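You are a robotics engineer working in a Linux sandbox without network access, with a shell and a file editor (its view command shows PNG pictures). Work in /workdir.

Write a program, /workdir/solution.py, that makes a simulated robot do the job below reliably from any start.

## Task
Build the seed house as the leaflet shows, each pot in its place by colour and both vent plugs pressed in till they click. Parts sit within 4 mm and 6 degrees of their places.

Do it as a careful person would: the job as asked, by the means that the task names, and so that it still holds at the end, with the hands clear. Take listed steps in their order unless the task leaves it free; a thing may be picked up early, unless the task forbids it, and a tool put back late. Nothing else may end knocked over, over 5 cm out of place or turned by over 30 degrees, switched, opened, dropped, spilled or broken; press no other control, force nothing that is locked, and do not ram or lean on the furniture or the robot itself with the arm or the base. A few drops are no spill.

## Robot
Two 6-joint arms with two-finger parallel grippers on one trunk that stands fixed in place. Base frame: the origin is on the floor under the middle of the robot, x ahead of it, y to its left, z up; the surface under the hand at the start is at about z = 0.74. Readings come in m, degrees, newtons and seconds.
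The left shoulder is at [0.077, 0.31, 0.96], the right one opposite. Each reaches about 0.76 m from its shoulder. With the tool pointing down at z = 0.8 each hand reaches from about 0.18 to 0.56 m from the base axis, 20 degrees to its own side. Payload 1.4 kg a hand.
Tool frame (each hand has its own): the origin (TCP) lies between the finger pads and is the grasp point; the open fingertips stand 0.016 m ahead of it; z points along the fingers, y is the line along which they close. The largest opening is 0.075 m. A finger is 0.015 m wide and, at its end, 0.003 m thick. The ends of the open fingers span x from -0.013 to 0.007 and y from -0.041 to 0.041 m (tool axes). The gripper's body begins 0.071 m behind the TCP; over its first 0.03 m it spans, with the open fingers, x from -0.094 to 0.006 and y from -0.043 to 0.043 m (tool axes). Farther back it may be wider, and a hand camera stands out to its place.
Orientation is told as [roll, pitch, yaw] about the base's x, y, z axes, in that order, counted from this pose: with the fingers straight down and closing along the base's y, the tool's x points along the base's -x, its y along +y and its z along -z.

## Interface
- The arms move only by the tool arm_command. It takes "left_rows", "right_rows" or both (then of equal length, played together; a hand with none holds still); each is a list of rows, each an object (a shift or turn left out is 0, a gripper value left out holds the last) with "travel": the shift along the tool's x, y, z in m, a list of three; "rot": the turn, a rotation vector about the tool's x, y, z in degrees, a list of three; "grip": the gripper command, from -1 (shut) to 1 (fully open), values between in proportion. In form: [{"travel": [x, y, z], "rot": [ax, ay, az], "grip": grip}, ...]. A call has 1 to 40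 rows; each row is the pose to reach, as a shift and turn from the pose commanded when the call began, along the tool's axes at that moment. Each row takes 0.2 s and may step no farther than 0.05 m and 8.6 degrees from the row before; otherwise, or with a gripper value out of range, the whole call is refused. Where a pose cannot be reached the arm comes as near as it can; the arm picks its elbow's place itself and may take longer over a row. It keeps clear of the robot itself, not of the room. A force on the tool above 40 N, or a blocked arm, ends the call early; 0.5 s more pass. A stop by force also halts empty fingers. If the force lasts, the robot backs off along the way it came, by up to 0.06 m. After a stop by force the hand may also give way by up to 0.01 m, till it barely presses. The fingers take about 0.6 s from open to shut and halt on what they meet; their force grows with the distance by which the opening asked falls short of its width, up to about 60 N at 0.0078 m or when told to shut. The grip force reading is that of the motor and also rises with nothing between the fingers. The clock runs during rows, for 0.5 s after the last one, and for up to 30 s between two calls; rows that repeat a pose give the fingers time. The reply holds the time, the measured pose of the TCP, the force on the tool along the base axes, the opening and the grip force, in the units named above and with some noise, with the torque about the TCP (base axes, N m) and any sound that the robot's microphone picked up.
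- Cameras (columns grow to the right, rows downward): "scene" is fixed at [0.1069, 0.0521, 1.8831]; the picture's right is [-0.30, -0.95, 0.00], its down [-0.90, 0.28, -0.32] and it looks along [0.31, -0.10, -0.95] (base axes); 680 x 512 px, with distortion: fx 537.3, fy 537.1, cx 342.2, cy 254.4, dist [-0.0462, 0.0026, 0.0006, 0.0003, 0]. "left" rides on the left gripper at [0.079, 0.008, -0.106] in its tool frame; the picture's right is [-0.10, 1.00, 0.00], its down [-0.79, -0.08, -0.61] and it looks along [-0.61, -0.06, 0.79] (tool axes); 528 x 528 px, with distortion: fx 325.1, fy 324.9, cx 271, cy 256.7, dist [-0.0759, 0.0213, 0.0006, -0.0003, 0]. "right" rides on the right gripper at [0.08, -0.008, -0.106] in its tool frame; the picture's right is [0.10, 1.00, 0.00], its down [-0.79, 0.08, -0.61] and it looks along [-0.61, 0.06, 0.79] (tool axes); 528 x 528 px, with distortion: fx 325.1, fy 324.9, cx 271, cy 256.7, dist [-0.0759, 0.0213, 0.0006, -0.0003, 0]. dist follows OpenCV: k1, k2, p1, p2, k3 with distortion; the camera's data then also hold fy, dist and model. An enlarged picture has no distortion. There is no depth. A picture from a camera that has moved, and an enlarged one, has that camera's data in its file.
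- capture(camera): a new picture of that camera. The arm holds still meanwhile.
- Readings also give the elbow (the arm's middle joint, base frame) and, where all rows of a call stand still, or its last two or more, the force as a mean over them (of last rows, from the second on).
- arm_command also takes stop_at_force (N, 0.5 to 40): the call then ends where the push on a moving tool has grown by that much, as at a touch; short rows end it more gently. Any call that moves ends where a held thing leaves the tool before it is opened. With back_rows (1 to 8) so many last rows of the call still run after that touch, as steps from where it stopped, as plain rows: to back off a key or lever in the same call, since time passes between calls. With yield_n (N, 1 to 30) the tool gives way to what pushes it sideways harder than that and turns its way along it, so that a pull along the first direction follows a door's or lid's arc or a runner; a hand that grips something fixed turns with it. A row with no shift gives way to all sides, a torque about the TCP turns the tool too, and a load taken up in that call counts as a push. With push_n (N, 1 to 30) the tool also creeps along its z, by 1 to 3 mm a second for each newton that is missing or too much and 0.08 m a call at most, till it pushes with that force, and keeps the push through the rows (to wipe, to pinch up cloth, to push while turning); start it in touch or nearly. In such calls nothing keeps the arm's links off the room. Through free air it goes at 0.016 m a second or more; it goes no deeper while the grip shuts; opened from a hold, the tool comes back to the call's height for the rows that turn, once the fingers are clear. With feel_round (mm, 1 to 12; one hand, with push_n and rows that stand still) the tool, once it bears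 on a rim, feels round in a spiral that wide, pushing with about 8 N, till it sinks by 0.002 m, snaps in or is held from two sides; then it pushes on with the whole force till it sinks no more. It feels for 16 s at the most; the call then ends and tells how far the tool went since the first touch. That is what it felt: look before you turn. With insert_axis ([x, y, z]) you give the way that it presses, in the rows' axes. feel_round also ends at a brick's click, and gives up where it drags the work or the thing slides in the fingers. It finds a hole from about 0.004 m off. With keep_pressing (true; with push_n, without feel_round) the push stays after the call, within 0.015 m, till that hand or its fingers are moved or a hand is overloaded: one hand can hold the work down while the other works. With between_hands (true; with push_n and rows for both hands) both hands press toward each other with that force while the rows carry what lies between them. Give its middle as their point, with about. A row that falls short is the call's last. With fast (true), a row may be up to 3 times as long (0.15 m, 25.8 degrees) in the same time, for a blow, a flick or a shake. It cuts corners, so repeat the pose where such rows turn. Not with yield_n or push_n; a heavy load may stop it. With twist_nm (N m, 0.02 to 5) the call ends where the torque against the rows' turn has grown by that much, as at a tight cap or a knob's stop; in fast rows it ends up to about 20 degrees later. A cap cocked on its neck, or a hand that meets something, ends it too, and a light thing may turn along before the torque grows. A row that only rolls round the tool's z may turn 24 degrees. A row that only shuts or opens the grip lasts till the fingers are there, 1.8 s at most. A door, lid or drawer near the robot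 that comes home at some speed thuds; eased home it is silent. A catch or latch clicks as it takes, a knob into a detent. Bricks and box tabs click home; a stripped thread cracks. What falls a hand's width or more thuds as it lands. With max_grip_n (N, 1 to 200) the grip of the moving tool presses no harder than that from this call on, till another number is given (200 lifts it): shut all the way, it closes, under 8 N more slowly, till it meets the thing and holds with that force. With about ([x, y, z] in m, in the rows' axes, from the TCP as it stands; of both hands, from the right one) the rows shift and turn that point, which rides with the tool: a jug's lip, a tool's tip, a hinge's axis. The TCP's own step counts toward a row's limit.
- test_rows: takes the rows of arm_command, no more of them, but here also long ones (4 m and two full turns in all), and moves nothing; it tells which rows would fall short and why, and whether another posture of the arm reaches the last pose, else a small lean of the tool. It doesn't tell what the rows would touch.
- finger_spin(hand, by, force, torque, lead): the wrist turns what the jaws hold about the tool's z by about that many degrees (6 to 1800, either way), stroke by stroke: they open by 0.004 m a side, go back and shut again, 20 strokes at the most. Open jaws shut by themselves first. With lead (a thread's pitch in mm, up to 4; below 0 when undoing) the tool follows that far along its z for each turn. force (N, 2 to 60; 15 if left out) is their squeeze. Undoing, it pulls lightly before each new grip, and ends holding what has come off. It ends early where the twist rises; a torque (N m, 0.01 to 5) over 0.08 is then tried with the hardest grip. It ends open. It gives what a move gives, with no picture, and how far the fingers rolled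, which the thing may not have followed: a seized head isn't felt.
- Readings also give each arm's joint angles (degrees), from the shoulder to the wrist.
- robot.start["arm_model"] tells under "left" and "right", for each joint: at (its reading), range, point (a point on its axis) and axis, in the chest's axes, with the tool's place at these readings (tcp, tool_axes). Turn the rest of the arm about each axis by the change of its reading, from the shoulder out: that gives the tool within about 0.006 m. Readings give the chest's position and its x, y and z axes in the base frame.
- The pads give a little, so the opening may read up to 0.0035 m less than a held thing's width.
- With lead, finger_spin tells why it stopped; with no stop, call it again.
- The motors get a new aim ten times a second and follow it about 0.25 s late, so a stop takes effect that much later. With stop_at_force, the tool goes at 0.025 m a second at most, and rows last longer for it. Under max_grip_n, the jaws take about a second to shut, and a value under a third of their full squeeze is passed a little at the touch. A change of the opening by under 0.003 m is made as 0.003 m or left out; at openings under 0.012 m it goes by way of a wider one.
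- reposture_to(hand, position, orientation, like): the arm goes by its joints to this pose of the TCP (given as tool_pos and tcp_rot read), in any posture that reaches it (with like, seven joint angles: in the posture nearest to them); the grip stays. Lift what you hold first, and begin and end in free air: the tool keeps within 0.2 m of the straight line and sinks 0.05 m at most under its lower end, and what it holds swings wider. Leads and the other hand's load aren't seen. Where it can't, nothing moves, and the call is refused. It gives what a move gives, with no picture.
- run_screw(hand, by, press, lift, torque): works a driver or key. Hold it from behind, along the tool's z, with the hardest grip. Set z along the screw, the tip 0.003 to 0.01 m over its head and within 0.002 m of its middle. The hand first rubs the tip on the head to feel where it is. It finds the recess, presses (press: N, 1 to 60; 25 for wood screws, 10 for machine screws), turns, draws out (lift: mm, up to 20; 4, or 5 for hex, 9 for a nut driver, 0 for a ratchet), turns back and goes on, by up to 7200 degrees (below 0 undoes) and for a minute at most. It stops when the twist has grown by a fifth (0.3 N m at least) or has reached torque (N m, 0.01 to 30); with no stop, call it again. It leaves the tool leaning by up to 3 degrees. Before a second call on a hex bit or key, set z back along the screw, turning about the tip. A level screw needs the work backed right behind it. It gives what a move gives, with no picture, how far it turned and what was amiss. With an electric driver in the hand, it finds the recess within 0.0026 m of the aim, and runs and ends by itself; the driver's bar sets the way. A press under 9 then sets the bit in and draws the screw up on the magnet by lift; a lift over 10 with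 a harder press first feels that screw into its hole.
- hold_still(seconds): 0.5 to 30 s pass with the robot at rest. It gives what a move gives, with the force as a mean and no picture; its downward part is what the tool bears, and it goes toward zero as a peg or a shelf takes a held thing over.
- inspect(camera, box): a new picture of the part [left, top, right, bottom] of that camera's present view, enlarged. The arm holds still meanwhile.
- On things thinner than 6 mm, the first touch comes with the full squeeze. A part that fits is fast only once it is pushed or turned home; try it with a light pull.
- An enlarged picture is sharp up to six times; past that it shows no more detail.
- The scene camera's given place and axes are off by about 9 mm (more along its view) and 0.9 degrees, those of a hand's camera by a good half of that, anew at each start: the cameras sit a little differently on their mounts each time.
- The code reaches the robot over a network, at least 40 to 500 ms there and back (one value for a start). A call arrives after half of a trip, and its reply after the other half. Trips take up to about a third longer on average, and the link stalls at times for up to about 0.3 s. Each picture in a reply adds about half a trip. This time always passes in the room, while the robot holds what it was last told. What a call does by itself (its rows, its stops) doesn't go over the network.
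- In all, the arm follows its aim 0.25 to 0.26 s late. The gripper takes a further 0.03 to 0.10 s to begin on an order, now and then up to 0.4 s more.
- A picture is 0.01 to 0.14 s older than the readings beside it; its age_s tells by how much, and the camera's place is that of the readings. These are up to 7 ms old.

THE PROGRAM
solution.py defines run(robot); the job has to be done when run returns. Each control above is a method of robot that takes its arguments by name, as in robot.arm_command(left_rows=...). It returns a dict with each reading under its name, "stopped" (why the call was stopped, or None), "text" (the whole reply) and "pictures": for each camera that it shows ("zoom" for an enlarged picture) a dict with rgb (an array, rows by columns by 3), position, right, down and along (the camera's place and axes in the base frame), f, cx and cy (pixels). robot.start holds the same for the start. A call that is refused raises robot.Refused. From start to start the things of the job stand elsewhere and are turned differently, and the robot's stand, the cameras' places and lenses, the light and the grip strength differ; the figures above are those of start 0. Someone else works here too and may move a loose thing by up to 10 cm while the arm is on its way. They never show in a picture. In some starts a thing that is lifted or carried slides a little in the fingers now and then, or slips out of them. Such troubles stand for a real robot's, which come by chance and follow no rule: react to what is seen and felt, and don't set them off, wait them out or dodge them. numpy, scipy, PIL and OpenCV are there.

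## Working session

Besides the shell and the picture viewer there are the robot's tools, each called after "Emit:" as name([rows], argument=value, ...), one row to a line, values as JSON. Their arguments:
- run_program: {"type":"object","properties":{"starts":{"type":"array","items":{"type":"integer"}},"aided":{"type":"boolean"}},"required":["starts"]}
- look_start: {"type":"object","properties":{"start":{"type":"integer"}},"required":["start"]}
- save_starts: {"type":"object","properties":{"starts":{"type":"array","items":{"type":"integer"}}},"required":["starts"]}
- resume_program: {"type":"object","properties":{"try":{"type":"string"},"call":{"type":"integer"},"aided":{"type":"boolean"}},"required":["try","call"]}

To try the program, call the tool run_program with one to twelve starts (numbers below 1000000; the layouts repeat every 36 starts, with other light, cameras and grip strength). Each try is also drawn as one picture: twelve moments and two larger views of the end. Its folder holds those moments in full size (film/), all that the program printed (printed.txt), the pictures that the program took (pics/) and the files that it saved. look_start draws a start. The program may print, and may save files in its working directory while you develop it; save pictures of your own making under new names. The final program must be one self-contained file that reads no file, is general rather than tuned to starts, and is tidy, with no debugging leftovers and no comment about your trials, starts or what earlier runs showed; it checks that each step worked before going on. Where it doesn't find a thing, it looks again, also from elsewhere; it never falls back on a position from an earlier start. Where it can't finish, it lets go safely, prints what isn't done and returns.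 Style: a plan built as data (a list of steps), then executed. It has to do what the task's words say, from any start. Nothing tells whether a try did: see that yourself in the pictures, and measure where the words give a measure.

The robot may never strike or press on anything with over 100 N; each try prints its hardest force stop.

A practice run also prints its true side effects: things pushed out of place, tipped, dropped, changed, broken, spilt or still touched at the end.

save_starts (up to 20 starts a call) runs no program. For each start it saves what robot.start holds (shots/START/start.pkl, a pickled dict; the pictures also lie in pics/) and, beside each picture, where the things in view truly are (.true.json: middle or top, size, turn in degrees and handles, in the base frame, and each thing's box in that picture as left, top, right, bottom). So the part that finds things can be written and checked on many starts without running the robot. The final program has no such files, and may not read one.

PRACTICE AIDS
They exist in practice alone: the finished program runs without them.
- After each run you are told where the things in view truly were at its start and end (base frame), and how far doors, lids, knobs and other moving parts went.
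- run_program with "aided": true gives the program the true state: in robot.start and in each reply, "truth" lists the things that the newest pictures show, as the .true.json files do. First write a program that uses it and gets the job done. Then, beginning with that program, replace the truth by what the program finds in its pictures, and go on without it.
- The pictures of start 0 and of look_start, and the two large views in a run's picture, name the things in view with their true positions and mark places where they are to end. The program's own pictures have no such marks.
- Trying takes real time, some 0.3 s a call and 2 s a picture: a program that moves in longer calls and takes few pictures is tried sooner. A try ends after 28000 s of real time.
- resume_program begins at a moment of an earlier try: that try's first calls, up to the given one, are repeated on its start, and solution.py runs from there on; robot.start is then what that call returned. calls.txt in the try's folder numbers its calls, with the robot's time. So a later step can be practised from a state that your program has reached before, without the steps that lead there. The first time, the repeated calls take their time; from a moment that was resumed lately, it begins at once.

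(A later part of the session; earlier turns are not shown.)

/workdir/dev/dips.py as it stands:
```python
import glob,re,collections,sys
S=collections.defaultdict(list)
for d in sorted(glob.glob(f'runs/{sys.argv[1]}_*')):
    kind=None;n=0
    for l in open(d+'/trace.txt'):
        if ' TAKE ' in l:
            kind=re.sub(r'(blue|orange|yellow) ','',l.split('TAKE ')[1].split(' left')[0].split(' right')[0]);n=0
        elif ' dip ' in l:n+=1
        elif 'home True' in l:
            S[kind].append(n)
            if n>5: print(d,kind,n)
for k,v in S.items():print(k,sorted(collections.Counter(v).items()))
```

Emit:
run_program(starts=[123,127,126,110,111,112,117,121,122,125,129,135])

```text
start 123: the program ran to its end; ended at 1020 s after 631 calls; force stops 0; side effects: none; picture: runs/046_start123/film.png
truly, at the start (base frame, m): seed house base middle [0.536, 0.06, 0.754], turned -5.0 degrees; seedling pot middle [0.401, 0.216, 0.763], turned -71.0 degrees; seedling pot middle [0.638, 0.224, 0.763], turned -67.0 degrees; seedling pot middle [0.393, 0.309, 0.763], turned -14.0 degrees; seedling pot middle [0.61, 0.305, 0.763], turned 57.0 degrees; seedling pot middle [0.504, 0.303, 0.763], turned 96.0 degrees; seedling pot middle [0.495, 0.23, 0.763], turned 173.0 degrees; corner post middle [0.522, -0.361, 0.808], turned -96.0 degrees; corner post middle [0.574, -0.367, 0.808], turned -96.0 degrees; corner post middle [0.47, -0.355, 0.808], turned -96.0 degrees; corner post middle [0.419, -0.349, 0.808], turned -96.0 degrees; long pane middle [0.473, -0.232, 0.796], turned 19.0 degrees; long pane middle [0.461, -0.198, 0.796], turned 19.0 degrees; short pane middle [0.449, -0.164, 0.796], turned 19.0 degrees; short pane middle [0.438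, -0.13, 0.796], turned 19.0 degrees; seed house roof middle [0.585, 0.515, 0.758], turned -52.0 degrees
truly, at the end (base frame, m): seed house base middle [0.462, 0.025, 0.754], turned 11.0 degrees; seedling pot middle [0.392, 0.045, 0.773], turned -90.0 degrees; seedling pot middle [0.53, 0.007, 0.773], turned -100.0 degrees; seedling pot middle [0.517, 0.071, 0.773], turned -17.0 degrees; seedling pot middle [0.404, -0.018, 0.773], turned 9.0 degrees; seedling pot middle [0.467, -0.005, 0.773], turned 62.0 degrees; seedling pot middle [0.455, 0.057, 0.773], turned -161.0 degrees; corner post middle [0.344, 0.079, 0.808], turned -78.0 degrees; corner post middle [0.374, -0.068, 0.808], turned -78.0 degrees; corner post middle [0.58, -0.027, 0.808], turned -79.0 degrees; long pane middle [0.478, -0.047, 0.818], turned 11.0 degrees; short pane middle [0.359, 0.005, 0.818], turned 101.0 degrees; short pane middle [0.565, 0.047, 0.818], turned -79.0 degrees; seed house roof middle [0.463, 0.026, 0.881], turned -168.0 degrees; vent plug middle [0.53, 0.04, 0.882], turned 64.0 degrees; vent plug middle [0.397, 0.012, 0.882], turned 133.0 degrees
The seed house is built.

start 127: the program ran to its end; ended at 1233 s after 748 calls; force stops 0; side effects: none; picture: runs/046_start127/film.png
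truly, at the start (base frame, m): seed house base middle [0.445, 0.155, 0.754], turned 9.0 degrees; seedling pot middle [0.263, 0.257, 0.763], turned 171.0 degrees; seedling pot middle [0.491, 0.311, 0.763], turned -180.0 degrees; seedling pot middle [0.27, 0.449, 0.763], turned -152.0 degrees; seedling pot middle [0.426, 0.385, 0.763], turned 53.0 degrees; seedling pot middle [0.344, 0.42, 0.763], turned 173.0 degrees; seedling pot middle [0.343, 0.336, 0.763], turned 131.0 degrees; corner post middle [0.518, -0.254, 0.808], turned -79.0 degrees; corner post middle [0.569, -0.245, 0.808], turned -79.0 degrees; corner post middle [0.467, -0.264, 0.808], turned -79.0 degrees; corner post middle [0.416, -0.274, 0.808], turned -79.0 degrees; long pane middle [0.383, -0.119, 0.796], turned 17.0 degrees; long pane middle [0.372, -0.084, 0.796], turned 17.0 degrees; short pane middle [0.362, -0.05, 0.796], turned 17.0 degrees; short pane middle [0.351, -0.016, 0.796], turned 17.0 degrees; seed house roof middle [0.505, 0.637, 0.758], turned 118.0 degrees
truly, at the end (base frame, m): seed house base middle [0.323, 0.14, 0.754], turned 1.0 degrees; seedling pot middle [0.258, 0.173, 0.773], turned 155.0 degrees; seedling pot middle [0.387, 0.111, 0.773], turned 136.0 degrees; seedling pot middle [0.259, 0.109, 0.773], turned 88.0 degrees; seedling pot middle [0.385, 0.174, 0.773], turned 23.0 degrees; seedling pot middle [0.323, 0.11, 0.773], turned 99.0 degrees; seedling pot middle [0.322, 0.174, 0.773], turned 117.0 degrees; corner post middle [0.219, 0.065, 0.808], turned -89.0 degrees; corner post middle [0.217, 0.215, 0.808], turned 1.0 degrees; corner post middle [0.429, 0.067, 0.808], turned 1.0 degrees; corner post middle [0.427, 0.218, 0.808], turned 1.0 degrees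; long pane middle [0.323, 0.066, 0.818], turned 1.0 degrees; short pane middle [0.428, 0.143, 0.818], turned -89.0 degrees; short pane middle [0.217, 0.141, 0.818], turned -89.0 degrees; seed house roof middle [0.322, 0.141, 0.881], turned 0.0 degrees; vent plug middle [0.254, 0.141, 0.882], turned 160.0 degrees
slide the long panes in: the long pane does not go in
The seed house is built.

start 126: the program ran to its end; ended at 2239 s after 1635 calls; force stops 0; side effects: none; picture: runs/046_start126/film.png
truly, at the start (base frame, m): seed house base middle [0.494, 0.136, 0.754], turned -89.0 degrees; seedling pot middle [0.302, 0.24, 0.763], turned 129.0 degrees; seedling pot middle [0.445, 0.313, 0.763], turned -33.0 degrees; seedling pot middle [0.381, 0.555, 0.763], turned -166.0 degrees; seedling pot middle [0.524, 0.336, 0.763], turned 32.0 degrees; seedling pot middle [0.377, 0.415, 0.763], turned 150.0 degrees; seedling pot middle [0.362, 0.319, 0.763], turned -97.0 degrees; corner post middle [0.55, -0.272, 0.808], turned -114.0 degrees; corner post middle [0.597, -0.294, 0.808], turned -114.0 degrees; corner post middle [0.502, -0.251, 0.808], turned -114.0 degrees; corner post middle [0.455, -0.229, 0.808], turned -114.0 degrees; long pane middle [0.452, -0.145, 0.796], turned -3.0 degrees; long pane middle [0.453, -0.109, 0.796], turned -3.0 degrees; short pane middle [0.455, -0.073, 0.796], turned -3.0 degrees; short pane middle [0.457, -0.037, 0.796], turned -3.0 degrees; seed house roof middle [0.581, 0.607, 0.758], turned 56.0 degrees
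truly, at the end (base frame, m): seed house base middle [0.305, 0.138, 0.754], turned -90.0 degrees; seedling pot middle [0.273, 0.14, 0.773], turned 24.0 degrees; seedling pot middle [0.336, 0.139, 0.773], turned -94.0 degrees; seedling pot middle [0.337, 0.075, 0.773], turned 86.0 degrees; seedling pot middle [0.273, 0.203, 0.773], turned -28.0 degrees; seedling pot middle [0.337, 0.203, 0.773], turned 105.0 degrees; seedling pot middle [0.272, 0.076, 0.773], turned 142.0 degrees; corner post middle [0.379, 0.033, 0.808], turned 0.0 degrees; corner post middle [0.23, 0.034, 0.808], turned -1.0 degrees; corner post middle [0.231, 0.244, 0.808], turned 0.0 degrees; corner post middle [0.381, 0.243, 0.808], turned -1.0 degrees; long pane middle [0.381, 0.138, 0.818], turned -91.0 degrees; short pane middle [0.305, 0.033, 0.818], turned -1.0 degrees; short pane middle [0.306, 0.244, 0.818], turned -1.0 degrees; seed house roof middle [0.304, 0.139, 0.881], turned -91.0 degrees; vent plug middle [0.305, 0.207, 0.882], turned -55.0 degrees
slide the short panes in: the short pane does not go in
slide the short panes in: the short pane does not go in
slide the short panes in: the short pane does not go in
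slide the short panes in: the short pane does not go in
slide the short panes in: the short pane does not go in
The seed house is built.

start 110: the program ran to its end; ended at 1155 s after 802 calls; force stops 0; side effects: none; picture: runs/046_start110/film.png
truly, at the start (base frame, m): seed house base middle [0.495, 0.036, 0.754], turned 87.0 degrees; seedling pot middle [0.226, 0.125, 0.763], turned -10.0 degrees; seedling pot middle [0.353, 0.135, 0.763], turned -3.0 degrees; seedling pot middle [0.379, 0.376, 0.763], turned 21.0 degrees; seedling pot middle [0.466, 0.292, 0.763], turned -23.0 degrees; seedling pot middle [0.222, 0.261, 0.763], turned 93.0 degrees; seedling pot middle [0.33, 0.237, 0.763], turned 132.0 degrees; corner post middle [0.465, -0.349, 0.808], turned -65.0 degrees; corner post middle [0.512, -0.327, 0.808], turned -65.0 degrees; corner post middle [0.418, -0.371, 0.808], turned -65.0 degrees; corner post middle [0.371, -0.393, 0.808], turned -65.0 degrees; long pane middle [0.392, -0.246, 0.796], turned -3.0 degrees; long pane middle [0.394, -0.21, 0.796], turned -3.0 degrees; short pane middle [0.396, -0.174, 0.796], turned -3.0 degrees; short pane middle [0.398, -0.138, 0.796], turned -3.0 degrees; seed house roof middle [0.396, 0.549, 0.758], turned 167.0 degrees
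truly, at the end (base frame, m): seed house base middle [0.367, 0.04, 0.754], turned 80.0 degrees; seedling pot middle [0.323, -0.017, 0.773], turned 70.0 degrees; seedling pot middle [0.334, 0.046, 0.773], turned -73.0 degrees; seedling pot middle [0.344, 0.108, 0.773], turned -79.0 degrees; seedling pot middle [0.386, -0.028, 0.773], turned -48.0 degrees; seedling pot middle [0.407, 0.098, 0.773], turned -177.0 degrees; corner post middle [0.275, -0.051, 0.808], turned -9.0 degrees; corner post middle [0.422, -0.076, 0.808], turned -100.0 degrees; corner post middle [0.309, 0.156, 0.808], turned -10.0 degrees; corner post middle [0.457, 0.131, 0.808], turned -10.0 degrees; long pane middle [0.439, 0.027, 0.818], turned 81.0 degrees; long pane middle [0.292, 0.052, 0.818], turned 81.0 degrees; short pane middle [0.348, -0.064, 0.818], turned -10.0 degrees; short pane middle [0.382, 0.144, 0.818], turned -10.0 degrees; seed house roof middle [0.364, 0.041, 0.881], turned 80.0 degrees; vent plug middle [0.353, -0.027, 0.882], turned -120.0 degrees
slide the short panes in: the short pane does not go in
The seed house is built.

start 111: the program ran to its end; ended at 969 s after 615 calls; force stops 0; side effects: none; picture: runs/046_start111/film.png
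truly, at the start (base frame, m): seed house base middle [0.526, 0.065, 0.754], turned 3.0 degrees; seedling pot middle [0.315, 0.267, 0.763], turned -16.0 degrees; seedling pot middle [0.489, 0.263, 0.763], turned -68.0 degrees; seedling pot middle [0.338, 0.356, 0.763], turned -140.0 degrees; seedling pot middle [0.549, 0.378, 0.763], turned 58.0 degrees; seedling pot middle [0.471, 0.339, 0.763], turned 109.0 degrees; seedling pot middle [0.328, 0.179, 0.763], turned -116.0 degrees; corner post middle [0.456, -0.279, 0.808], turned -100.0 degrees; corner post middle [0.508, -0.288, 0.808], turned -100.0 degrees; corner post middle [0.405, -0.271, 0.808], turned -100.0 degrees; corner post middle [0.354, -0.262, 0.808], turned -100.0 degrees; long pane middle [0.589, -0.188, 0.796], turned 6.0 degrees; long pane middle [0.586, -0.152, 0.796], turned 6.0 degrees; short pane middle [0.582, -0.117, 0.796], turned 6.0 degrees; short pane middle [0.579, -0.081, 0.796], turned 6.0 degrees; seed house roof middle [0.509, 0.573, 0.758], turned -127.0 degrees
truly, at the end (base frame, m): seed house base middle [0.362, -0.06, 0.754], turned 89.0 degrees; seedling pot middle [0.393, 0.003, 0.773], turned -61.0 degrees; seedling pot middle [0.328, -0.122, 0.773], turned 156.0 degrees; seedling pot middle [0.33, 0.005, 0.773], turned -171.0 degrees; seedling pot middle [0.391, -0.124, 0.773], turned -18.0 degrees; seedling pot middle [0.329, -0.058, 0.773], turned -42.0 degrees; seedling pot middle [0.392, -0.06, 0.773], turned -162.0 degrees; corner post middle [0.434, -0.167, 0.808], turned -91.0 degrees; corner post middle [0.284, -0.164, 0.808], turned -91.0 degrees; corner post middle [0.288, 0.046, 0.808], turned -1.0 degrees; corner post middle [0.438, 0.043, 0.808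], turned -91.0 degrees; long pane middle [0.436, -0.063, 0.818], turned 89.0 degrees; long pane middle [0.286, -0.059, 0.818], turned 89.0 degrees; short pane middle [0.363, 0.044, 0.818], turned -1.0 degrees; short pane middle [0.359, -0.166, 0.818], turned -1.0 degrees; seed house roof middle [0.361, -0.061, 0.881], turned 89.0 degrees
The seed house is built.

start 112: the program ran to its end; ended at 830 s after 499 calls; force stops 0; side effects: none; picture: runs/046_start112/film.png
truly, at the start (base frame, m): seed house base middle [0.398, 0.047, 0.754], turned -83.0 degrees; seedling pot middle [0.212, 0.171, 0.763], turned -101.0 degrees; seedling pot middle [0.421, 0.23, 0.763], turned -43.0 degrees; seedling pot middle [0.238, 0.259, 0.763], turned 14.0 degrees; seedling pot middle [0.415, 0.32, 0.763], turned 88.0 degrees; seedling pot middle [0.312, 0.326, 0.763], turned -145.0 degrees; seedling pot middle [0.325, 0.231, 0.763], turned 131.0 degrees; corner post middle [0.399, -0.358, 0.808], turned -110.0 degrees; corner post middle [0.448, -0.376, 0.808], turned -110.0 degrees; corner post middle [0.35, -0.341, 0.808], turned -110.0 degrees; corner post middle [0.302, -0.323, 0.808], turned -110.0 degrees; long pane middle [0.342, -0.25, 0.796], turned -2.0 degrees; long pane middle [0.343, -0.214, 0.796], turned -2.0 degrees; short pane middle [0.344, -0.178, 0.796], turned -2.0 degrees; short pane middle [0.346, -0.142, 0.796], turned -2.0 degrees; seed house roof middle [0.41, 0.468, 0.758], turned -1.0 degrees
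truly, at the end (base frame, m): seed house base middle [0.336, 0.034, 0.754], turned -99.0 degrees; seedling pot middle [0.304, 0.04, 0.773], turned 114.0 degrees; seedling pot middle [0.294, -0.024, 0.773], turned -172.0 degrees; seedling pot middle [0.314, 0.102, 0.773], turned 66.0 degrees; seedling pot middle [0.358, -0.033, 0.773], turned 19.0 degrees; seedling pot middle [0.377, 0.092, 0.773], turned -169.0 degrees; seedling pot middle [0.368, 0.03, 0.773], turned 77.0 degrees; corner post middle [0.395, -0.082, 0.808], turned -99.0 degrees; corner post middle [0.246, -0.058, 0.808], turned -10.0 degrees; corner post middle [0.427, 0.126, 0.808], turned -9.0 degrees; corner post middle [0.279, 0.149, 0.808], turned -9.0 degrees; long pane middle [0.411, 0.021, 0.818], turned 81.0 degrees; long pane middle [0.262, 0.045, 0.818], turned 81.0 degrees; short pane middle [0.321, -0.071, 0.818], turned -9.0 degrees; short pane middle [0.353, 0.138, 0.818], turned -9.0 degrees; seed house roof middle [0.337, 0.033, 0.881], turned -99.0 degrees
The seed house is built.

start 117: the program ran to its end; ended at 1097 s after 602 calls; force stops 0; side effects: none; picture: runs/046_start117/film.png
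truly, at the start (base frame, m): seed house base middle [0.412, 0.085, 0.754], turned -89.0 degrees; seedling pot middle [0.27, 0.253, 0.763], turned -1.0 degrees; seedling pot middle [0.418, 0.27, 0.763], turned 154.0 degrees; seedling pot middle [0.263, 0.338, 0.763], turned -17.0 degrees; seedling pot middle [0.412, 0.363, 0.763], turned 85.0 degrees; seedling pot middle [0.35, 0.33, 0.763], turned 90.0 degrees; seedling pot middle [0.252, 0.161, 0.763], turned -149.0 degrees; corner post middle [0.467, -0.29, 0.808], turned -67.0 degrees; corner post middle [0.515, -0.27, 0.808], turned -67.0 degrees; corner post middle [0.419, -0.31, 0.808], turned -67.0 degrees; corner post middle [0.371, -0.33, 0.808], turned -67.0 degrees; long pane middle [0.524, -0.188, 0.796], turned 1.0 degrees; long pane middle [0.523, -0.152, 0.796], turned 1.0 degrees; short pane middle [0.523, -0.116, 0.796], turned 1.0 degrees; short pane middle [0.522, -0.08, 0.796], turned 1.0 degrees; seed house roof middle [0.468, 0.564, 0.758], turned -138.0 degrees
truly, at the end (base frame, m): seed house base middle [0.302, -0.042, 0.754], turned -89.0 degrees; seedling pot middle [0.272, -0.042, 0.773], turned -75.0 degrees; seedling pot middle [0.335, -0.04, 0.773], turned 96.0 degrees; seedling pot middle [0.269, 0.022, 0.773], turned -60.0 degrees; seedling pot middle [0.333, 0.023, 0.773], turned 16.0 degrees; seedling pot middle [0.271, -0.107, 0.773], turned 138.0 degrees; corner post middle [0.38, -0.146, 0.808], turned -89.0 degrees; corner post middle [0.226, 0.061, 0.808], turned 1.0 degrees; corner post middle [0.23, -0.149, 0.808], turned -89.0 degrees; corner post middle [0.376, 0.064, 0.808], turned -89.0 degrees; long pane middle [0.378, -0.041, 0.818], turned 91.0 degrees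; long pane middle [0.228, -0.043, 0.818], turned 91.0 degrees; short pane middle [0.304, -0.147, 0.818], turned 1.0 degrees; short pane middle [0.301, 0.062, 0.818], turned 1.0 degrees; seed house roof middle [0.304, -0.042, 0.881], turned 91.0 degrees; vent plug middle [0.304, -0.11, 0.882], turned -97.0 degrees
The seed house is built.

start 121: the program ran to its end; ended at 913 s after 524 calls; force stops 0; side effects: none; picture: runs/046_start121/film.png
truly, at the start (base frame, m): seed house base middle [0.324, 0.095, 0.754], turned 94.0 degrees; seedling pot middle [0.285, 0.295, 0.763], turned -24.0 degrees; seedling pot middle [0.566, 0.238, 0.763], turned 42.0 degrees; seedling pot middle [0.282, 0.443, 0.763], turned -38.0 degrees; seedling pot middle [0.494, 0.352, 0.763], turned 59.0 degrees; seedling pot middle [0.488, 0.264, 0.763], turned 75.0 degrees; seedling pot middle [0.377, 0.322, 0.763], turned 154.0 degrees; corner post middle [0.374, -0.239, 0.808], turned -91.0 degrees; corner post middle [0.426, -0.24, 0.808], turned -91.0 degrees; corner post middle [0.322, -0.239, 0.808], turned -91.0 degrees; corner post middle [0.27, -0.238, 0.808], turned -91.0 degrees; long pane middle [0.513, -0.133, 0.796], turned -8.0 degrees; long pane middle [0.519, -0.098, 0.796], turned -8.0 degrees; short pane middle [0.524, -0.062, 0.796], turned -8.0 degrees; short pane middle [0.529, -0.026, 0.796], turned -8.0 degrees; seed house roof middle [0.495, 0.606, 0.758], turned 33.0 degrees
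truly, at the end (base frame, m): seed house base middle [0.324, 0.095, 0.754], turned 94.0 degrees; seedling pot middle [0.295, 0.03, 0.773], turned -50.0 degrees; seedling pot middle [0.35, 0.161, 0.773], turned 91.0 degrees; seedling pot middle [0.286, 0.156, 0.773], turned -154.0 degrees; seedling pot middle [0.36, 0.033, 0.773], turned 32.0 degrees; seedling pot middle [0.354, 0.097, 0.773], turned 169.0 degrees; seedling pot middle [0.291, 0.094, 0.773], turned 83.0 degrees; corner post middle [0.242, 0.195, 0.808], turned -86.0 degrees; corner post middle [0.405, -0.006, 0.808], turned -86.0 degrees; corner post middle [0.256, -0.015, 0.808], turned 4.0 degrees; corner post middle [0.392, 0.204, 0.808], turned 3.0 degrees; long pane middle [0.249, 0.09, 0.818], turned 94.0 degrees; long pane middle [0.398, 0.099, 0.818], turned 94.0 degrees; short pane middle [0.33, -0.011, 0.818], turned 4.0 degrees; short pane middle [0.317, 0.2, 0.818], turned 4.0 degrees; seed house roof middle [0.324, 0.094, 0.881], turned -86.0 degrees
The seed house is built.

start 122: the program ran to its end; ended at 1037 s after 656 calls; force stops 0; side effects: none; picture: runs/046_start122/film.png
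truly, at the start (base frame, m): seed house base middle [0.432, -0.007, 0.754], turned -85.0 degrees; seedling pot middle [0.237, 0.091, 0.763], turned 66.0 degrees; seedling pot middle [0.421, 0.18, 0.763], turned -43.0 degrees; seedling pot middle [0.264, 0.165, 0.763], turned 1.0 degrees; seedling pot middle [0.386, 0.289, 0.763], turned 43.0 degrees; seedling pot middle [0.24, 0.273, 0.763], turned 168.0 degrees; seedling pot middle [0.336, 0.175, 0.763], turned 148.0 degrees; corner post middle [0.47, -0.369, 0.808], turned -83.0 degrees; corner post middle [0.522, -0.362, 0.808], turned -83.0 degrees; corner post middle [0.418, -0.375, 0.808], turned -83.0 degrees; corner post middle [0.367, -0.382, 0.808], turned -83.0 degrees; long pane middle [0.433, -0.295, 0.796], turned 3.0 degrees; long pane middle [0.431, -0.259, 0.796], turned 3.0 degrees; short pane middle [0.429, -0.223, 0.796], turned 3.0 degrees; short pane middle [0.427, -0.187, 0.796], turned 3.0 degrees; seed house roof middle [0.58, 0.41, 0.758], turned -175.0 degrees
truly, at the end (base frame, m): seed house base middle [0.336, -0.022, 0.754], turned -89.0 degrees; seedling pot middle [0.366, 0.043, 0.773], turned 97.0 degrees; seedling pot middle [0.367, -0.021, 0.773], turned -87.0 degrees; seedling pot middle [0.302, 0.042, 0.773], turned 62.0 degrees; seedling pot middle [0.368, -0.085, 0.773], turned -31.0 degrees; seedling pot middle [0.303, -0.021, 0.773], turned 94.0 degrees; seedling pot middle [0.304, -0.086, 0.773], turned 29.0 degrees; corner post middle [0.413, -0.126, 0.808], turned -89.0 degrees; corner post middle [0.263, -0.128, 0.808], turned -89.0 degrees; corner post middle [0.26, 0.082, 0.808], turned 1.0 degrees; corner post middle [0.41, 0.085, 0.808], turned -89.0 degrees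; long pane middle [0.411, -0.021, 0.818], turned 91.0 degrees; long pane middle [0.261, -0.023, 0.818], turned 91.0 degrees; short pane middle [0.335, 0.083, 0.818], turned 1.0 degrees; short pane middle [0.337, -0.127, 0.818], turned 1.0 degrees; seed house roof middle [0.336, -0.021, 0.881], turned 91.0 degrees
The seed house is built.

start 125: the program ran to its end; ended at 881 s after 503 calls; force stops 0; side effects: none; picture: runs/046_start125/film.png
truly, at the start (base frame, m): seed house base middle [0.309, -0.035, 0.754], turned 179.0 degrees; seedling pot middle [0.245, 0.172, 0.763], turned 178.0 degrees; seedling pot middle [0.507, 0.082, 0.763], turned -40.0 degrees; seedling pot middle [0.232, 0.278, 0.763], turned 84.0 degrees; seedling pot middle [0.504, 0.192, 0.763], turned 107.0 degrees; seedling pot middle [0.45, 0.309, 0.763], turned 96.0 degrees; seedling pot middle [0.315, 0.159, 0.763], turned -4.0 degrees; corner post middle [0.429, -0.385, 0.808], turned -100.0 degrees; corner post middle [0.48, -0.394, 0.808], turned -100.0 degrees; corner post middle [0.377, -0.376, 0.808], turned -100.0 degrees; corner post middle [0.326, -0.368, 0.808], turned -100.0 degrees; long pane middle [0.472, -0.3, 0.796], turned -2.0 degrees; long pane middle [0.473, -0.264, 0.796], turned -2.0 degrees; short pane middle [0.474, -0.228, 0.796], turned -2.0 degrees; short pane middle [0.476, -0.192, 0.796], turned -2.0 degrees; seed house roof middle [0.346, 0.489, 0.758], turned -10.0 degrees
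truly, at the end (base frame, m): seed house base middle [0.357, -0.04, 0.754], turned -179.0 degrees; seedling pot middle [0.355, -0.01, 0.773], turned -135.0 degrees; seedling pot middle [0.292, -0.01, 0.773], turned -173.0 degrees; seedling pot middle [0.419, -0.008, 0.773], turned -154.0 degrees; seedling pot middle [0.293, -0.074, 0.773], turned 110.0 degrees; seedling pot middle [0.421, -0.071, 0.773], turned 52.0 degrees; seedling pot middle [0.357, -0.073, 0.773], turned 12.0 degrees; corner post middle [0.251, 0.031, 0.808], turned 2.0 degrees; corner post middle [0.254, -0.119, 0.808], turned -89.0 degrees; corner post middle [0.464, -0.114, 0.808], turned -88.0 degrees; corner post middle [0.46, 0.036, 0.808], turned -89.0 degrees; long pane middle [0.355, 0.033, 0.818], turned 2.0 degrees; long pane middle [0.359, -0.117, 0.818], turned 1.0 degrees; short pane middle [0.462, -0.04, 0.818], turned 92.0 degrees; short pane middle [0.253, -0.044, 0.818], turned 91.0 degrees; seed house roof middle [0.357, -0.042, 0.881], turned 1.0 degrees
The seed house is built.

start 129: the program ran to its end; ended at 1207 s after 655 calls; force stops 0; side effects: none; picture: runs/046_start129/film.png
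truly, at the start (base frame, m): seed house base middle [0.282, 0.041, 0.754], turned 11.0 degrees; seedling pot middle [0.208, 0.237, 0.763], turned -67.0 degrees; seedling pot middle [0.49, 0.105, 0.763], turned -16.0 degrees; seedling pot middle [0.226, 0.396, 0.763], turned 138.0 degrees; seedling pot middle [0.366, 0.313, 0.763], turned 74.0 degrees; seedling pot middle [0.258, 0.317, 0.763], turned 112.0 degrees; seedling pot middle [0.402, 0.227, 0.763], turned 156.0 degrees; corner post middle [0.454, -0.348, 0.808], turned -73.0 degrees; corner post middle [0.503, -0.333, 0.808], turned -73.0 degrees; corner post middle [0.404, -0.363, 0.808], turned -73.0 degrees; corner post middle [0.354, -0.378, 0.808], turned -73.0 degrees; long pane middle [0.389, -0.232, 0.796], turned -2.0 degrees; long pane middle [0.39, -0.196, 0.796], turned -2.0 degrees; short pane middle [0.391, -0.16, 0.796], turned -2.0 degrees; short pane middle [0.392, -0.124, 0.796], turned -2.0 degrees; seed house roof middle [0.464, 0.503, 0.758], turned -45.0 degrees
truly, at the end (base frame, m): seed house base middle [0.325, 0.066, 0.754], turned 88.0 degrees; seedling pot middle [0.355, 0.065, 0.773], turned -10.0 degrees; seedling pot middle [0.358, 0.13, 0.773], turned 102.0 degrees; seedling pot middle [0.353, 0.001, 0.773], turned 121.0 degrees; seedling pot middle [0.294, 0.132, 0.773], turned -3.0 degrees; seedling pot middle [0.289, 0.004, 0.773], turned 6.0 degrees; seedling pot middle [0.292, 0.068, 0.773], turned 155.0 degrees; corner post middle [0.245, -0.036, 0.808], turned -2.0 degrees; corner post middle [0.395, -0.042, 0.808], turned -92.0 degrees; corner post middle [0.253, 0.174, 0.808], turned -2.0 degrees; corner post middle [0.403, 0.168, 0.808], turned -2.0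 degrees; long pane middle [0.399, 0.063, 0.818], turned 88.0 degrees; short pane middle [0.328, 0.171, 0.818], turned -2.0 degrees; short pane middle [0.32, -0.039, 0.818], turned -2.0 degrees; seed house roof middle [0.323, 0.066, 0.881], turned -92.0 degrees; vent plug middle [0.326, 0.134, 0.882], turned -160.0 degrees
slide the short panes in: the short pane does not sit in its place
The seed house is built.

start 135: the program ran to its end; ended at 1259 s after 759 calls; force stops 0; side effects: none; picture: runs/046_start135/film.png
truly, at the start (base frame, m): seed house base middle [0.548, -0.061, 0.754], turned -92.0 degrees; seedling pot middle [0.359, -0.028, 0.763], turned -21.0 degrees; seedling pot middle [0.474, 0.151, 0.763], turned -50.0 degrees; seedling pot middle [0.277, 0.079, 0.763], turned -54.0 degrees; seedling pot middle [0.551, 0.203, 0.763], turned 179.0 degrees; seedling pot middle [0.357, 0.165, 0.763], turned 76.0 degrees; seedling pot middle [0.386, 0.049, 0.763], turned -165.0 degrees; corner post middle [0.519, -0.471, 0.808], turned -113.0 degrees; corner post middle [0.566, -0.492, 0.808], turned -113.0 degrees; corner post middle [0.471, -0.451, 0.808], turned -113.0 degrees; corner post middle [0.423, -0.43, 0.808], turned -113.0 degrees; long pane middle [0.435, -0.353, 0.796], turned 1.0 degrees; long pane middle [0.435, -0.317, 0.796], turned 1.0 degrees; short pane middle [0.434, -0.281, 0.796], turned 1.0 degrees; short pane middle [0.433, -0.245, 0.796], turned 1.0 degrees; seed house roof middle [0.493, 0.434, 0.758], turned 178.0 degrees
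truly, at the end (base frame, m): seed house base middle [0.334, -0.082, 0.754], turned -80.0 degrees; seedling pot middle [0.302, -0.087, 0.773], turned -87.0 degrees; seedling pot middle [0.365, -0.076, 0.773], turned -115.0 degrees; seedling pot middle [0.291, -0.023, 0.773], turned 15.0 degrees; seedling pot middle [0.354, -0.012, 0.773], turned 54.0 degrees; seedling pot middle [0.313, -0.15, 0.773], turned -171.0 degrees; corner post middle [0.243, 0.009, 0.808], turned 9.0 degrees; corner post middle [0.278, -0.198, 0.808], turned -80.0 degrees; corner post middle [0.426, -0.173, 0.808], turned -80.0 degrees; corner post middle [0.39, 0.034, 0.808], turned -80.0 degrees; long pane middle [0.408, -0.069, 0.818], turned 100.0 degrees; long pane middle [0.26, -0.094, 0.818], turned 100.0 degrees; short pane middle [0.316, 0.021, 0.818], turned 10.0 degrees; short pane middle [0.351, -0.186, 0.818], turned 10.0 degrees; seed house roof middle [0.335, -0.082, 0.881], turned 100.0 degrees; vent plug middle [0.324, -0.015, 0.882], turned -147.0 degrees
find the parts: not found: pot
slide the short panes in: the short pane does not go in
The seed house is built.
```

```bash
cd /workdir && wc -l src/*.py && python3 dev/dips.py 046 | head -80
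```

```text
    97 src/a_geometry.py
    66 src/b_kinematics.py
   203 src/c_shapes.py
   217 src/d_vision.py
   248 src/e_arm.py
   367 src/f_world.py
   314 src/g_survey.py
   373 src/h_skills.py
   250 src/i_choices.py
   190 src/j_plan.py
  2325 total
runs/046_start110 short pane 12
runs/046_start117 short pane 7
runs/046_start122 roof 12
runs/046_start126 short pane 51
runs/046_start126 roof 7
runs/046_start127 long pane 13
runs/046_start129 short pane 9
runs/046_start135 short pane 12
pot [(1, 70), (2, 1), (3, 1)]
post [(1, 36), (2, 7), (3, 3), (4, 1), (5, 1)]
long pane [(1, 21), (2, 2), (13, 1)]
short pane [(1, 13), (2, 7), (7, 1), (9, 1), (12, 2), (51, 1)]
roof [(1, 6), (2, 3), (5, 1), (7, 1), (12, 1)]
plug [(1, 22), (2, 2)]
```

```bash
cd /workdir && cat src/h_skills.py
```

```text
# ---------------------------------------------------------------- taking and placing

BACK_OFF = 0.045
LIFT = 0.04
FIRMEST_PUSH = 30
IN_FINGERS = spread(0.002, 0.002, 1.5, 1.5)
FIRST_SIGHT = spread(0.004, 0.003, 1.5, 1.5)
NEXT_SIGHT = spread(0.001, 0.001, 0.5, 0.5)
SHOULDER = np.eye(6)[1]


def raised(pose, height):
    return shift(z=height) @ pose


def backed(tool, distance=BACK_OFF):
    return tool @ shift(z=-distance)


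def close_up(thing):
    """Points around which a picture is to be enlarged; only a plug is small enough to need it."""
    return [apply(thing.pose, box_edges((0.04, 0.04, 0.025), 0.04)[:, :3])] * (thing.kind is PLUG)


def see(world, thing, pictures, doubt=ON_TABLE):
    """Measures a thing anew and tells how far it is from where it was believed to be."""
    fit = world.measure(thing, pictures, doubt)
    if not fit.good:
        raise thing.missing()
    believed, thing.pose = thing.pose, fit.pose
    return stride(believed, fit.pose)[0]


def see_load(world, arm, pictures):
    """Measures, with the hand's own camera, how the load lies in the fingers."""
    thing = arm.load
    for doubt in (IN_FINGERS, 16 * IN_FINGERS):
        fit = fit_pose(pictures, thing.kind.shape, thing.pose, thing.kind.doubt(doubt),
                       world.blinds([thing]))
        if fit.good:
            thing.pose, arm.in_hand = fit.pose, inverse(arm.tool) @ fit.pose
            return


def close_on(world, arm, thing, grip):
    """Comes to the thing, looks at it from near by and shuts the fingers on it."""
    kind, colour = thing.kind, thing.colour
    world.park(world.other(arm))
    for _ in range(3):
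        world.travel(arm, arm.joints_for(backed(thing.pose @ grip)), kind.opening)
        pictures = world.look(arm, close_up(thing))
        if see(world, thing, pictures, FROM_AFAR) < 0.006:
            break
    if kind is POT:
        thing.hue = hue(pictures[0], thing.pose)
        name_colours(world)
        if thing.colour != colour:
            raise Trouble(f'the pot is {thing.colour}, not {colour}')
    tool = thing.pose @ grip
    arm.follow([arm.line(arm.tool, backed(tool, 0.03)), arm.line(backed(tool, 0.03), tool)], 0.05)
    arm.set_fingers(0)
    arm.load, arm.in_hand, arm.taken_from = thing, inverse(arm.tool) @ thing.pose, thing.pose
    arm.in_hand[1, 3] = inverse(grip)[1, 3]
    if not arm.holds():
        raise Trouble(f'the fingers have missed the {thing}')


def take(world, arm, thing, grip):
    close_on(world, arm, thing, grip)
    on_house = thing.pose[2, 3] > TABLE + 0.02
    arm.slide_to(raised(arm.tool, thing.kind.depth + 0.02 if on_house else LIFT))
    thing.pose = arm.tool @ arm.in_hand
    if thing.kind not in PANES:
        see_load(world, arm, world.look(arm, close_up(thing)))


def let_go(arm):
    thing = arm.load
    thing.pose = arm.tool @ arm.in_hand
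    arm.load = None
    arm.set_fingers(thing.kind.opening)
    arm.slide_to(backed(arm.tool))


def set_down(world, arm, spot):
    """Stands the load on the table and sees that it stands."""
    thing = arm.load
    world.travel(arm, arm.joints_for(raised(spot, 0.02) @ inverse(arm.in_hand)))
    see_load(world, arm, world.look(arm, close_up(thing)))
    arm.slide_to(raised(spot, -0.001) @ inverse(arm.in_hand), 0.04)
    let_go(arm)
    thing.pose = standing(*thing.pose[:2, 3], heading(thing.pose))
    see(world, thing, world.look(arm, close_up(thing)))


def slide_base(world, arm, grip, path):
    """Pinches the base between two holes and skims it over the table along a path of poses."""
    base = world.base
    close_on(world, arm, base, grip)
    tools = raised(path, 0.012) @ grip
    arm.follow([arm.line(arm.tool, tools[0]), arm.joints_for(tools)], 0.05, rest=2)
    trailing = shift(*np.clip((tools[-1] - arm.tool)[:2, 3], -0.02, 0.02))
    arm.follow([arm.line(tools[-1], trailing @ tools[-1]),
                arm.line(trailing @ tools[-1], trailing @ path[-1] @ grip)], 0.05, rest=2)
    let_go(arm)
    see(world, base, world.look(arm), FROM_AFAR)
    world.move_house(base.pose)


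def shoulder_turn(arm, joints, height):
    """How far the shoulder alone has to turn to bring the load to this height."""
    levels = (arm.tool_at(np.array([joints, joints + SHOULDER])) @ arm.in_hand)[:, 2, 3]
    return (height - levels[0]) / (levels[1] - levels[0])


def miss(arm, joints, mouth):
    """By how many times its play the load would miss the mouth if the shoulder lowered it."""
    joints = joints + SHOULDER * shoulder_turn(arm, joints, mouth[2, 3])
    off = inverse(mouth) @ arm.tool_at(joints) @ arm.in_hand
    return np.r_[off[:2, 3], heading(off)] / arm.load.kind.play


def line_up(arm, mouth):
    """Trims single joints, while friction holds the others, till the load hovers over the mouth."""
    extra = np.zeros(6)
    for count in range(16):
        left = miss(arm, arm.joints, mouth)
        effects = 100 * (np.array([miss(arm, arm.joints + nudge, mouth)
                                   for nudge in 0.01 * np.eye(6)]) - left)
        level = abs((arm.tool @ arm.in_hand)[2, 3] - mouth[2, 3] - 0.007) < 0.002
        if level and norm(left) < 0.8 + count / 20:
            return
        step = np.zeros(6)
        for _ in range(2):
            if norm(left) > 0.6:
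                steps = -(effects @ left) / (norm(effects) ** 2 + 0.5)
                joint = 2 + np.argmin(norm(left + steps[:, None] * effects)[2:])
                step[joint], left = step[joint] + steps[joint], left + steps[joint] * effects[joint]
        step = np.clip(step, -2, 2)
        step[1] = shoulder_turn(arm, arm.joints + step, mouth[2, 3] + 0.007)
        step[1] *= abs(step[1]) > 0.25
        before = arm.read
        arm.send([before + step + np.sign(step) * (0.8 * FRICTION_LAG + extra)] * 2)
        extra += 0.6 * np.clip(np.sign(step) * (before + step - arm.read), -0.3, 0.3)


def hover(arm, mouth):
    """Brings the load to where the shoulder alone would lower it into the mouth."""
    joints = arm.joints_for(mouth @ inverse(arm.in_hand))
    joints += SHOULDER * shoulder_turn(arm, joints, mouth[2, 3] + 0.011)
    arm.follow([np.linspace(arm.joints, joints, 5)], 0.04)
    line_up(arm, mouth)


def dip(arm, height):
    """Lowers the load by the shoulder, leaning a little against the elbow's wish to follow."""
    angle = shoulder_turn(arm, arm.joints, height) + FRICTION_LAG[1]
    arm.send([arm.read + [0, angle, -0.25, 0, 0, 0]] * 2)


def station(world, eye, seat, points, but, liking):
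    """Places the free hand where it sees the points and leaves the other room for its work."""
    arm = world.other(eye)
    tools = raised(seat, np.linspace(0, arm.load.kind.depth + 0.03, 3)) @ inverse(arm.in_hand)
    tools = np.concatenate([tools, [backed(tools[0])]])
    world.go_to_see(eye, points, [arm.load, *but], liking, their_path=arm.joints_for(tools))


def see_from_outside(world, arm, pictures, doubt):
    """Measures the load in the other hand's pictures, which the base ties to the room."""
    world.register(pictures, ON_TABLE)
    for spreading in (doubt, 9 * FIRST_SIGHT):
        fit = world.measure(arm.load, pictures, spreading)
        if fit.good:
            arm.load.pose, arm.in_hand = fit.pose, inverse(arm.tool) @ fit.pose
            return
    raise Trouble(f'the {arm.load} is not to be seen')


def watch_pane(world, arm, seat):
    """The other hand's view of a pane and of the two loose posts whose grooves take it."""
    pane, eye = arm.load, world.other(arm)
    ends = np.outer([-0.5, 0.5], [pane.kind.blocks[0].size[0], 0, 0])
    tops = apply(raised(seat, pane.kind.depth), ends)
    posts = [min(world.all(POST), key=lambda post: post.distance(top)) for top in tops]
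    station(world, eye, seat, np.vstack([tops + [0, 0, z] for z in (-0.1, 0, 0, 0.08)]), posts,
            lambda _, towards: -8 * np.abs(np.abs(towards @ seat[:3, 1]) - 0.3))

    def observe(doubt, _=None):
        pictures = world.look(eye, tops[:, None])
        see_from_outside(world, arm, pictures, doubt)
        fits = [world.measure(post, [pictures[0], zoom], spread(0.0004, 0.0002, 1.2, 1))
                for post, zoom in zip(posts, pictures[1:])]
        heads = np.array([apply(inverse(seat) @ fit.pose, [0, 0, POST_SIZE[2]]) for fit in fits])
        along, across, height = (apply(inverse(seat) @ pane.pose, ends) - heads).T
        inside = (np.ptp(along) - max(np.abs(along).min(), 0.005) < 0.0092
                  and np.abs(across).max() < 0.0014 and height.max() < -0.003)
        yaw = np.degrees(np.arctan2(*(heads[1] - heads[0])[1::-1]))
        return seat @ standing(*heads.mean(0)[:2], yaw, pane.kind.depth), inside
    return eye, observe


def watch_roof(world, arm, seat):
    """The other hand's view of the roof over the house."""
    roof, eye, mouth = arm.load, world.other(arm), raised(seat, ROOF.depth)
    corners = rectangle(*ROOF_SIZE[:2])
    points = np.vstack([apply(mouth, corners),
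                        apply(world.base.pose, rectangle(*BASE_SIZE[:2], z=BASE_SIZE[2]))])
    station(world, eye, seat, points, [world.base],
            lambda _, towards: -6 * np.abs(towards[:, 2] + 0.6))

    def observe(doubt, _=None):
        see_from_outside(world, arm, world.look(eye, [points]), doubt)
        return mouth, apply(inverse(mouth) @ roof.pose, corners)[:, 2].max() < -0.003
    return eye, observe


def host_of(world, kind):
    """What a part of this kind is set into."""
    return world.all(ROOF)[0] if kind is PLUG else world.base


def host_seen(world, kind, pictures):
    """What carries poses on the host, as it is believed to be, to where the pictures show them."""
    host = host_of(world, kind)
    fit = world.measure(host, pictures, ON_TABLE)
    if not fit.good:
        raise world.base.missing()
    return fit.pose @ inverse(host.pose)


def watch_own(world, arm, seat):
    """The hand's own view of a small load and of the hole for it.

    This view tells the hole's distance badly; the height at which the load is held up corrects it.
    """
    thing, felt = arm.load, 0.0

    def observe(_, touch_above=np.inf):
        nonlocal felt
        thing.pose = arm.tool @ arm.in_hand
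        pictures = world.look(arm, close_up(thing))
        see_load(world, arm, pictures)
        mouth = host_seen(world, thing.kind, pictures) @ raised(seat, thing.kind.depth)
        height = (inverse(mouth) @ thing.pose)[2, 3]
        if height - felt > touch_above:
            felt = height + 0.0004
        ray = pictures[0].pose[:3, 3] - mouth[:3, 3]
        return shift(*ray * felt / ray[2]) @ mouth, height - felt < -0.0025
    return arm, observe


def push_home(arm, mouth):
    """Lowers a load that has entered; tells whether it went all the way."""
    home = mouth @ shift(z=-arm.load.kind.depth - 0.001) @ inverse(arm.in_hand)
    arm.slide_to(home, 0.04)
    return (arm.tool - home)[2, 3] < 0.012


def work_in(arm, observe):
    """Lines the load up and dips it till it is seen to enter, then lowers it into its seat.

    Dips in vain get deeper and then circle around the mouth, in case that is seen wrongly.
    """
    mouth, _ = observe(FIRST_SIGHT)
    trims, dips, clicks = None, 0, arm.clicks
    for _ in range(30):
        stray = np.clip((dips - 2) / 3, 0, 1) * turn('z', 137 * dips)[:2, 0]
        aim = mouth @ shift(*stray * arm.load.kind.play[:2])
        if trims is None:
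            hover(arm, aim)
            trims = 0
        elif norm(miss(arm, arm.joints, aim)) > 1.3 + 0.3 * trims:
            line_up(arm, aim)
            trims += 1
        else:
            dip(arm, aim[2, 3] - 0.0065 - 0.001 * min(dips, 5))
            trims, dips = None, dips + 1
        mouth, inside = observe(NEXT_SIGHT, 0.0008 if trims is None else np.inf)
        if (inside and push_home(arm, mouth)) or arm.clicks > clicks:
            return
        if inside:
            mouth, _ = observe(FIRST_SIGHT, -0.008)
            arm.slide_to(raised(mouth, 0.012) @ inverse(arm.in_hand), 0.04)
            trims = None
    arm.slide_to(raised(arm.tool, 0.025))
    raise Trouble(f'the {arm.load} does not go in')


def seen_offset(world, eye, thing, seat):
    """How a part lies relative to its seat as this hand sees it, or None if it does not see it."""
    thing.pose = seat
    pictures = world.look(eye, close_up(thing))
    seat = host_seen(world, thing.kind, pictures) @ seat
    for doubt in (spread(0.001, 0.003, 1.5, 1.5), spread(0.005, 0.008, 6, 4)):
        fit = fit_pose(pictures, thing.kind.shape, seat, thing.kind.doubt(doubt),
                       world.blinds([thing]))
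        if fit.good:
            return inverse(seat) @ fit.pose
    return None


def sits(offset):
    return norm(offset[:2, 3]) < 0.003 and offset[2, 3] < 0.004 and tilt(offset) < 5


def check_seated(world, eye, thing, seat):
    """Sees that a part sits in its seat; two more looks from aside settle a doubtful first one."""
    points, offset = apply(seat, thing.kind.balls()[:, :3]), None
    for around in (None, 0.0, 1.0):
        with contextlib.suppress(Trouble):
            if around is not None:
                before = unit(points.mean(0) - (eye.tool @ eye.mount)[:3, 3])
                world.go_to_see(eye, points, [thing], near=0.25, liking=lambda _, towards: (
                    -6 * np.abs(towards[:, 2] + 0.6) - 6 * around * towards @ before))
            seen = seen_offset(world, eye, thing, seat)
            offset = offset if seen is None else seen
            if seen is not None and sits(seen):
                thing.pose, thing.built_in = seat, True
                return
    if offset is None:
        raise thing.missing()
    thing.pose = seat @ offset
    raise Trouble(f'the {thing} does not sit in its place')


def insert(world, arm, seat):
    """Sets the load into its seat, lets go and sees that it sits there."""
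    thing, kind = arm.load, arm.load.kind
    world.park(world.other(arm))
    world.travel(arm, arm.joints_for(raised(seat, kind.depth + 0.02) @ inverse(arm.in_hand)))
    watch = watch_pane if kind in PANES else watch_roof if kind is ROOF else watch_own
    eye, observe = watch(world, arm, seat)
    clicks = arm.clicks
    work_in(arm, observe)
    let_go(arm)
    thing.clicked = arm.clicks > clicks
    check_seated(world, eye, thing, seat)


def bear_down(arm):
    """Pushes straight down, harder and harder; tells whether what is below has gone home.

    It has if it clicks, or if it bears the most that a push fit may need.
    """
    aim, touching, clicks, borne = arm.aim, arm.tool, arm.clicks, False
    levers = np.degrees(touching[2, 3] - arm.tool_at(arm.joints + np.eye(6))[:, 2, 3])
    with contextlib.suppress(Trouble):  # the robot itself ends a push that gets too hard
        for force in range(2, FIRMEST_PUSH + 1, 2):
            arm.send([aim + np.degrees(force * levers / STIFFNESS)] * 2)
            slid = stride(touching, arm.tool)[0] > 0.008 + 0.0005 * force
            borne = max(force, arm.force[2]) >= FIRMEST_PUSH and not slid
            if arm.clicks > clicks or borne or slid:
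                break
    arm.send([aim] * 2)
    return arm.clicks > clicks or borne


def press(world, arm, plug, tool):
    """Presses a plug home by its knob, with shut fingers."""
    world.park(world.other(arm))
    world.travel(arm, arm.joints_for(raised(tool, 0.02)), PLUG.opening)
    seat, clicks = plug.pose, arm.clicks
    see(world, plug, world.look(arm, close_up(plug)))
    tool, plug.pose = shift(*(plug.pose - seat)[:3, 3]) @ tool, seat
    arm.set_fingers(0)
    arm.slide_to(tool, 0.03)
    plug.clicked = arm.clicks > clicks or bear_down(arm)
    arm.slide_to(raised(arm.tool, 0.03))
    if not plug.clicked:
        raise Trouble('the plug has not clicked')
```

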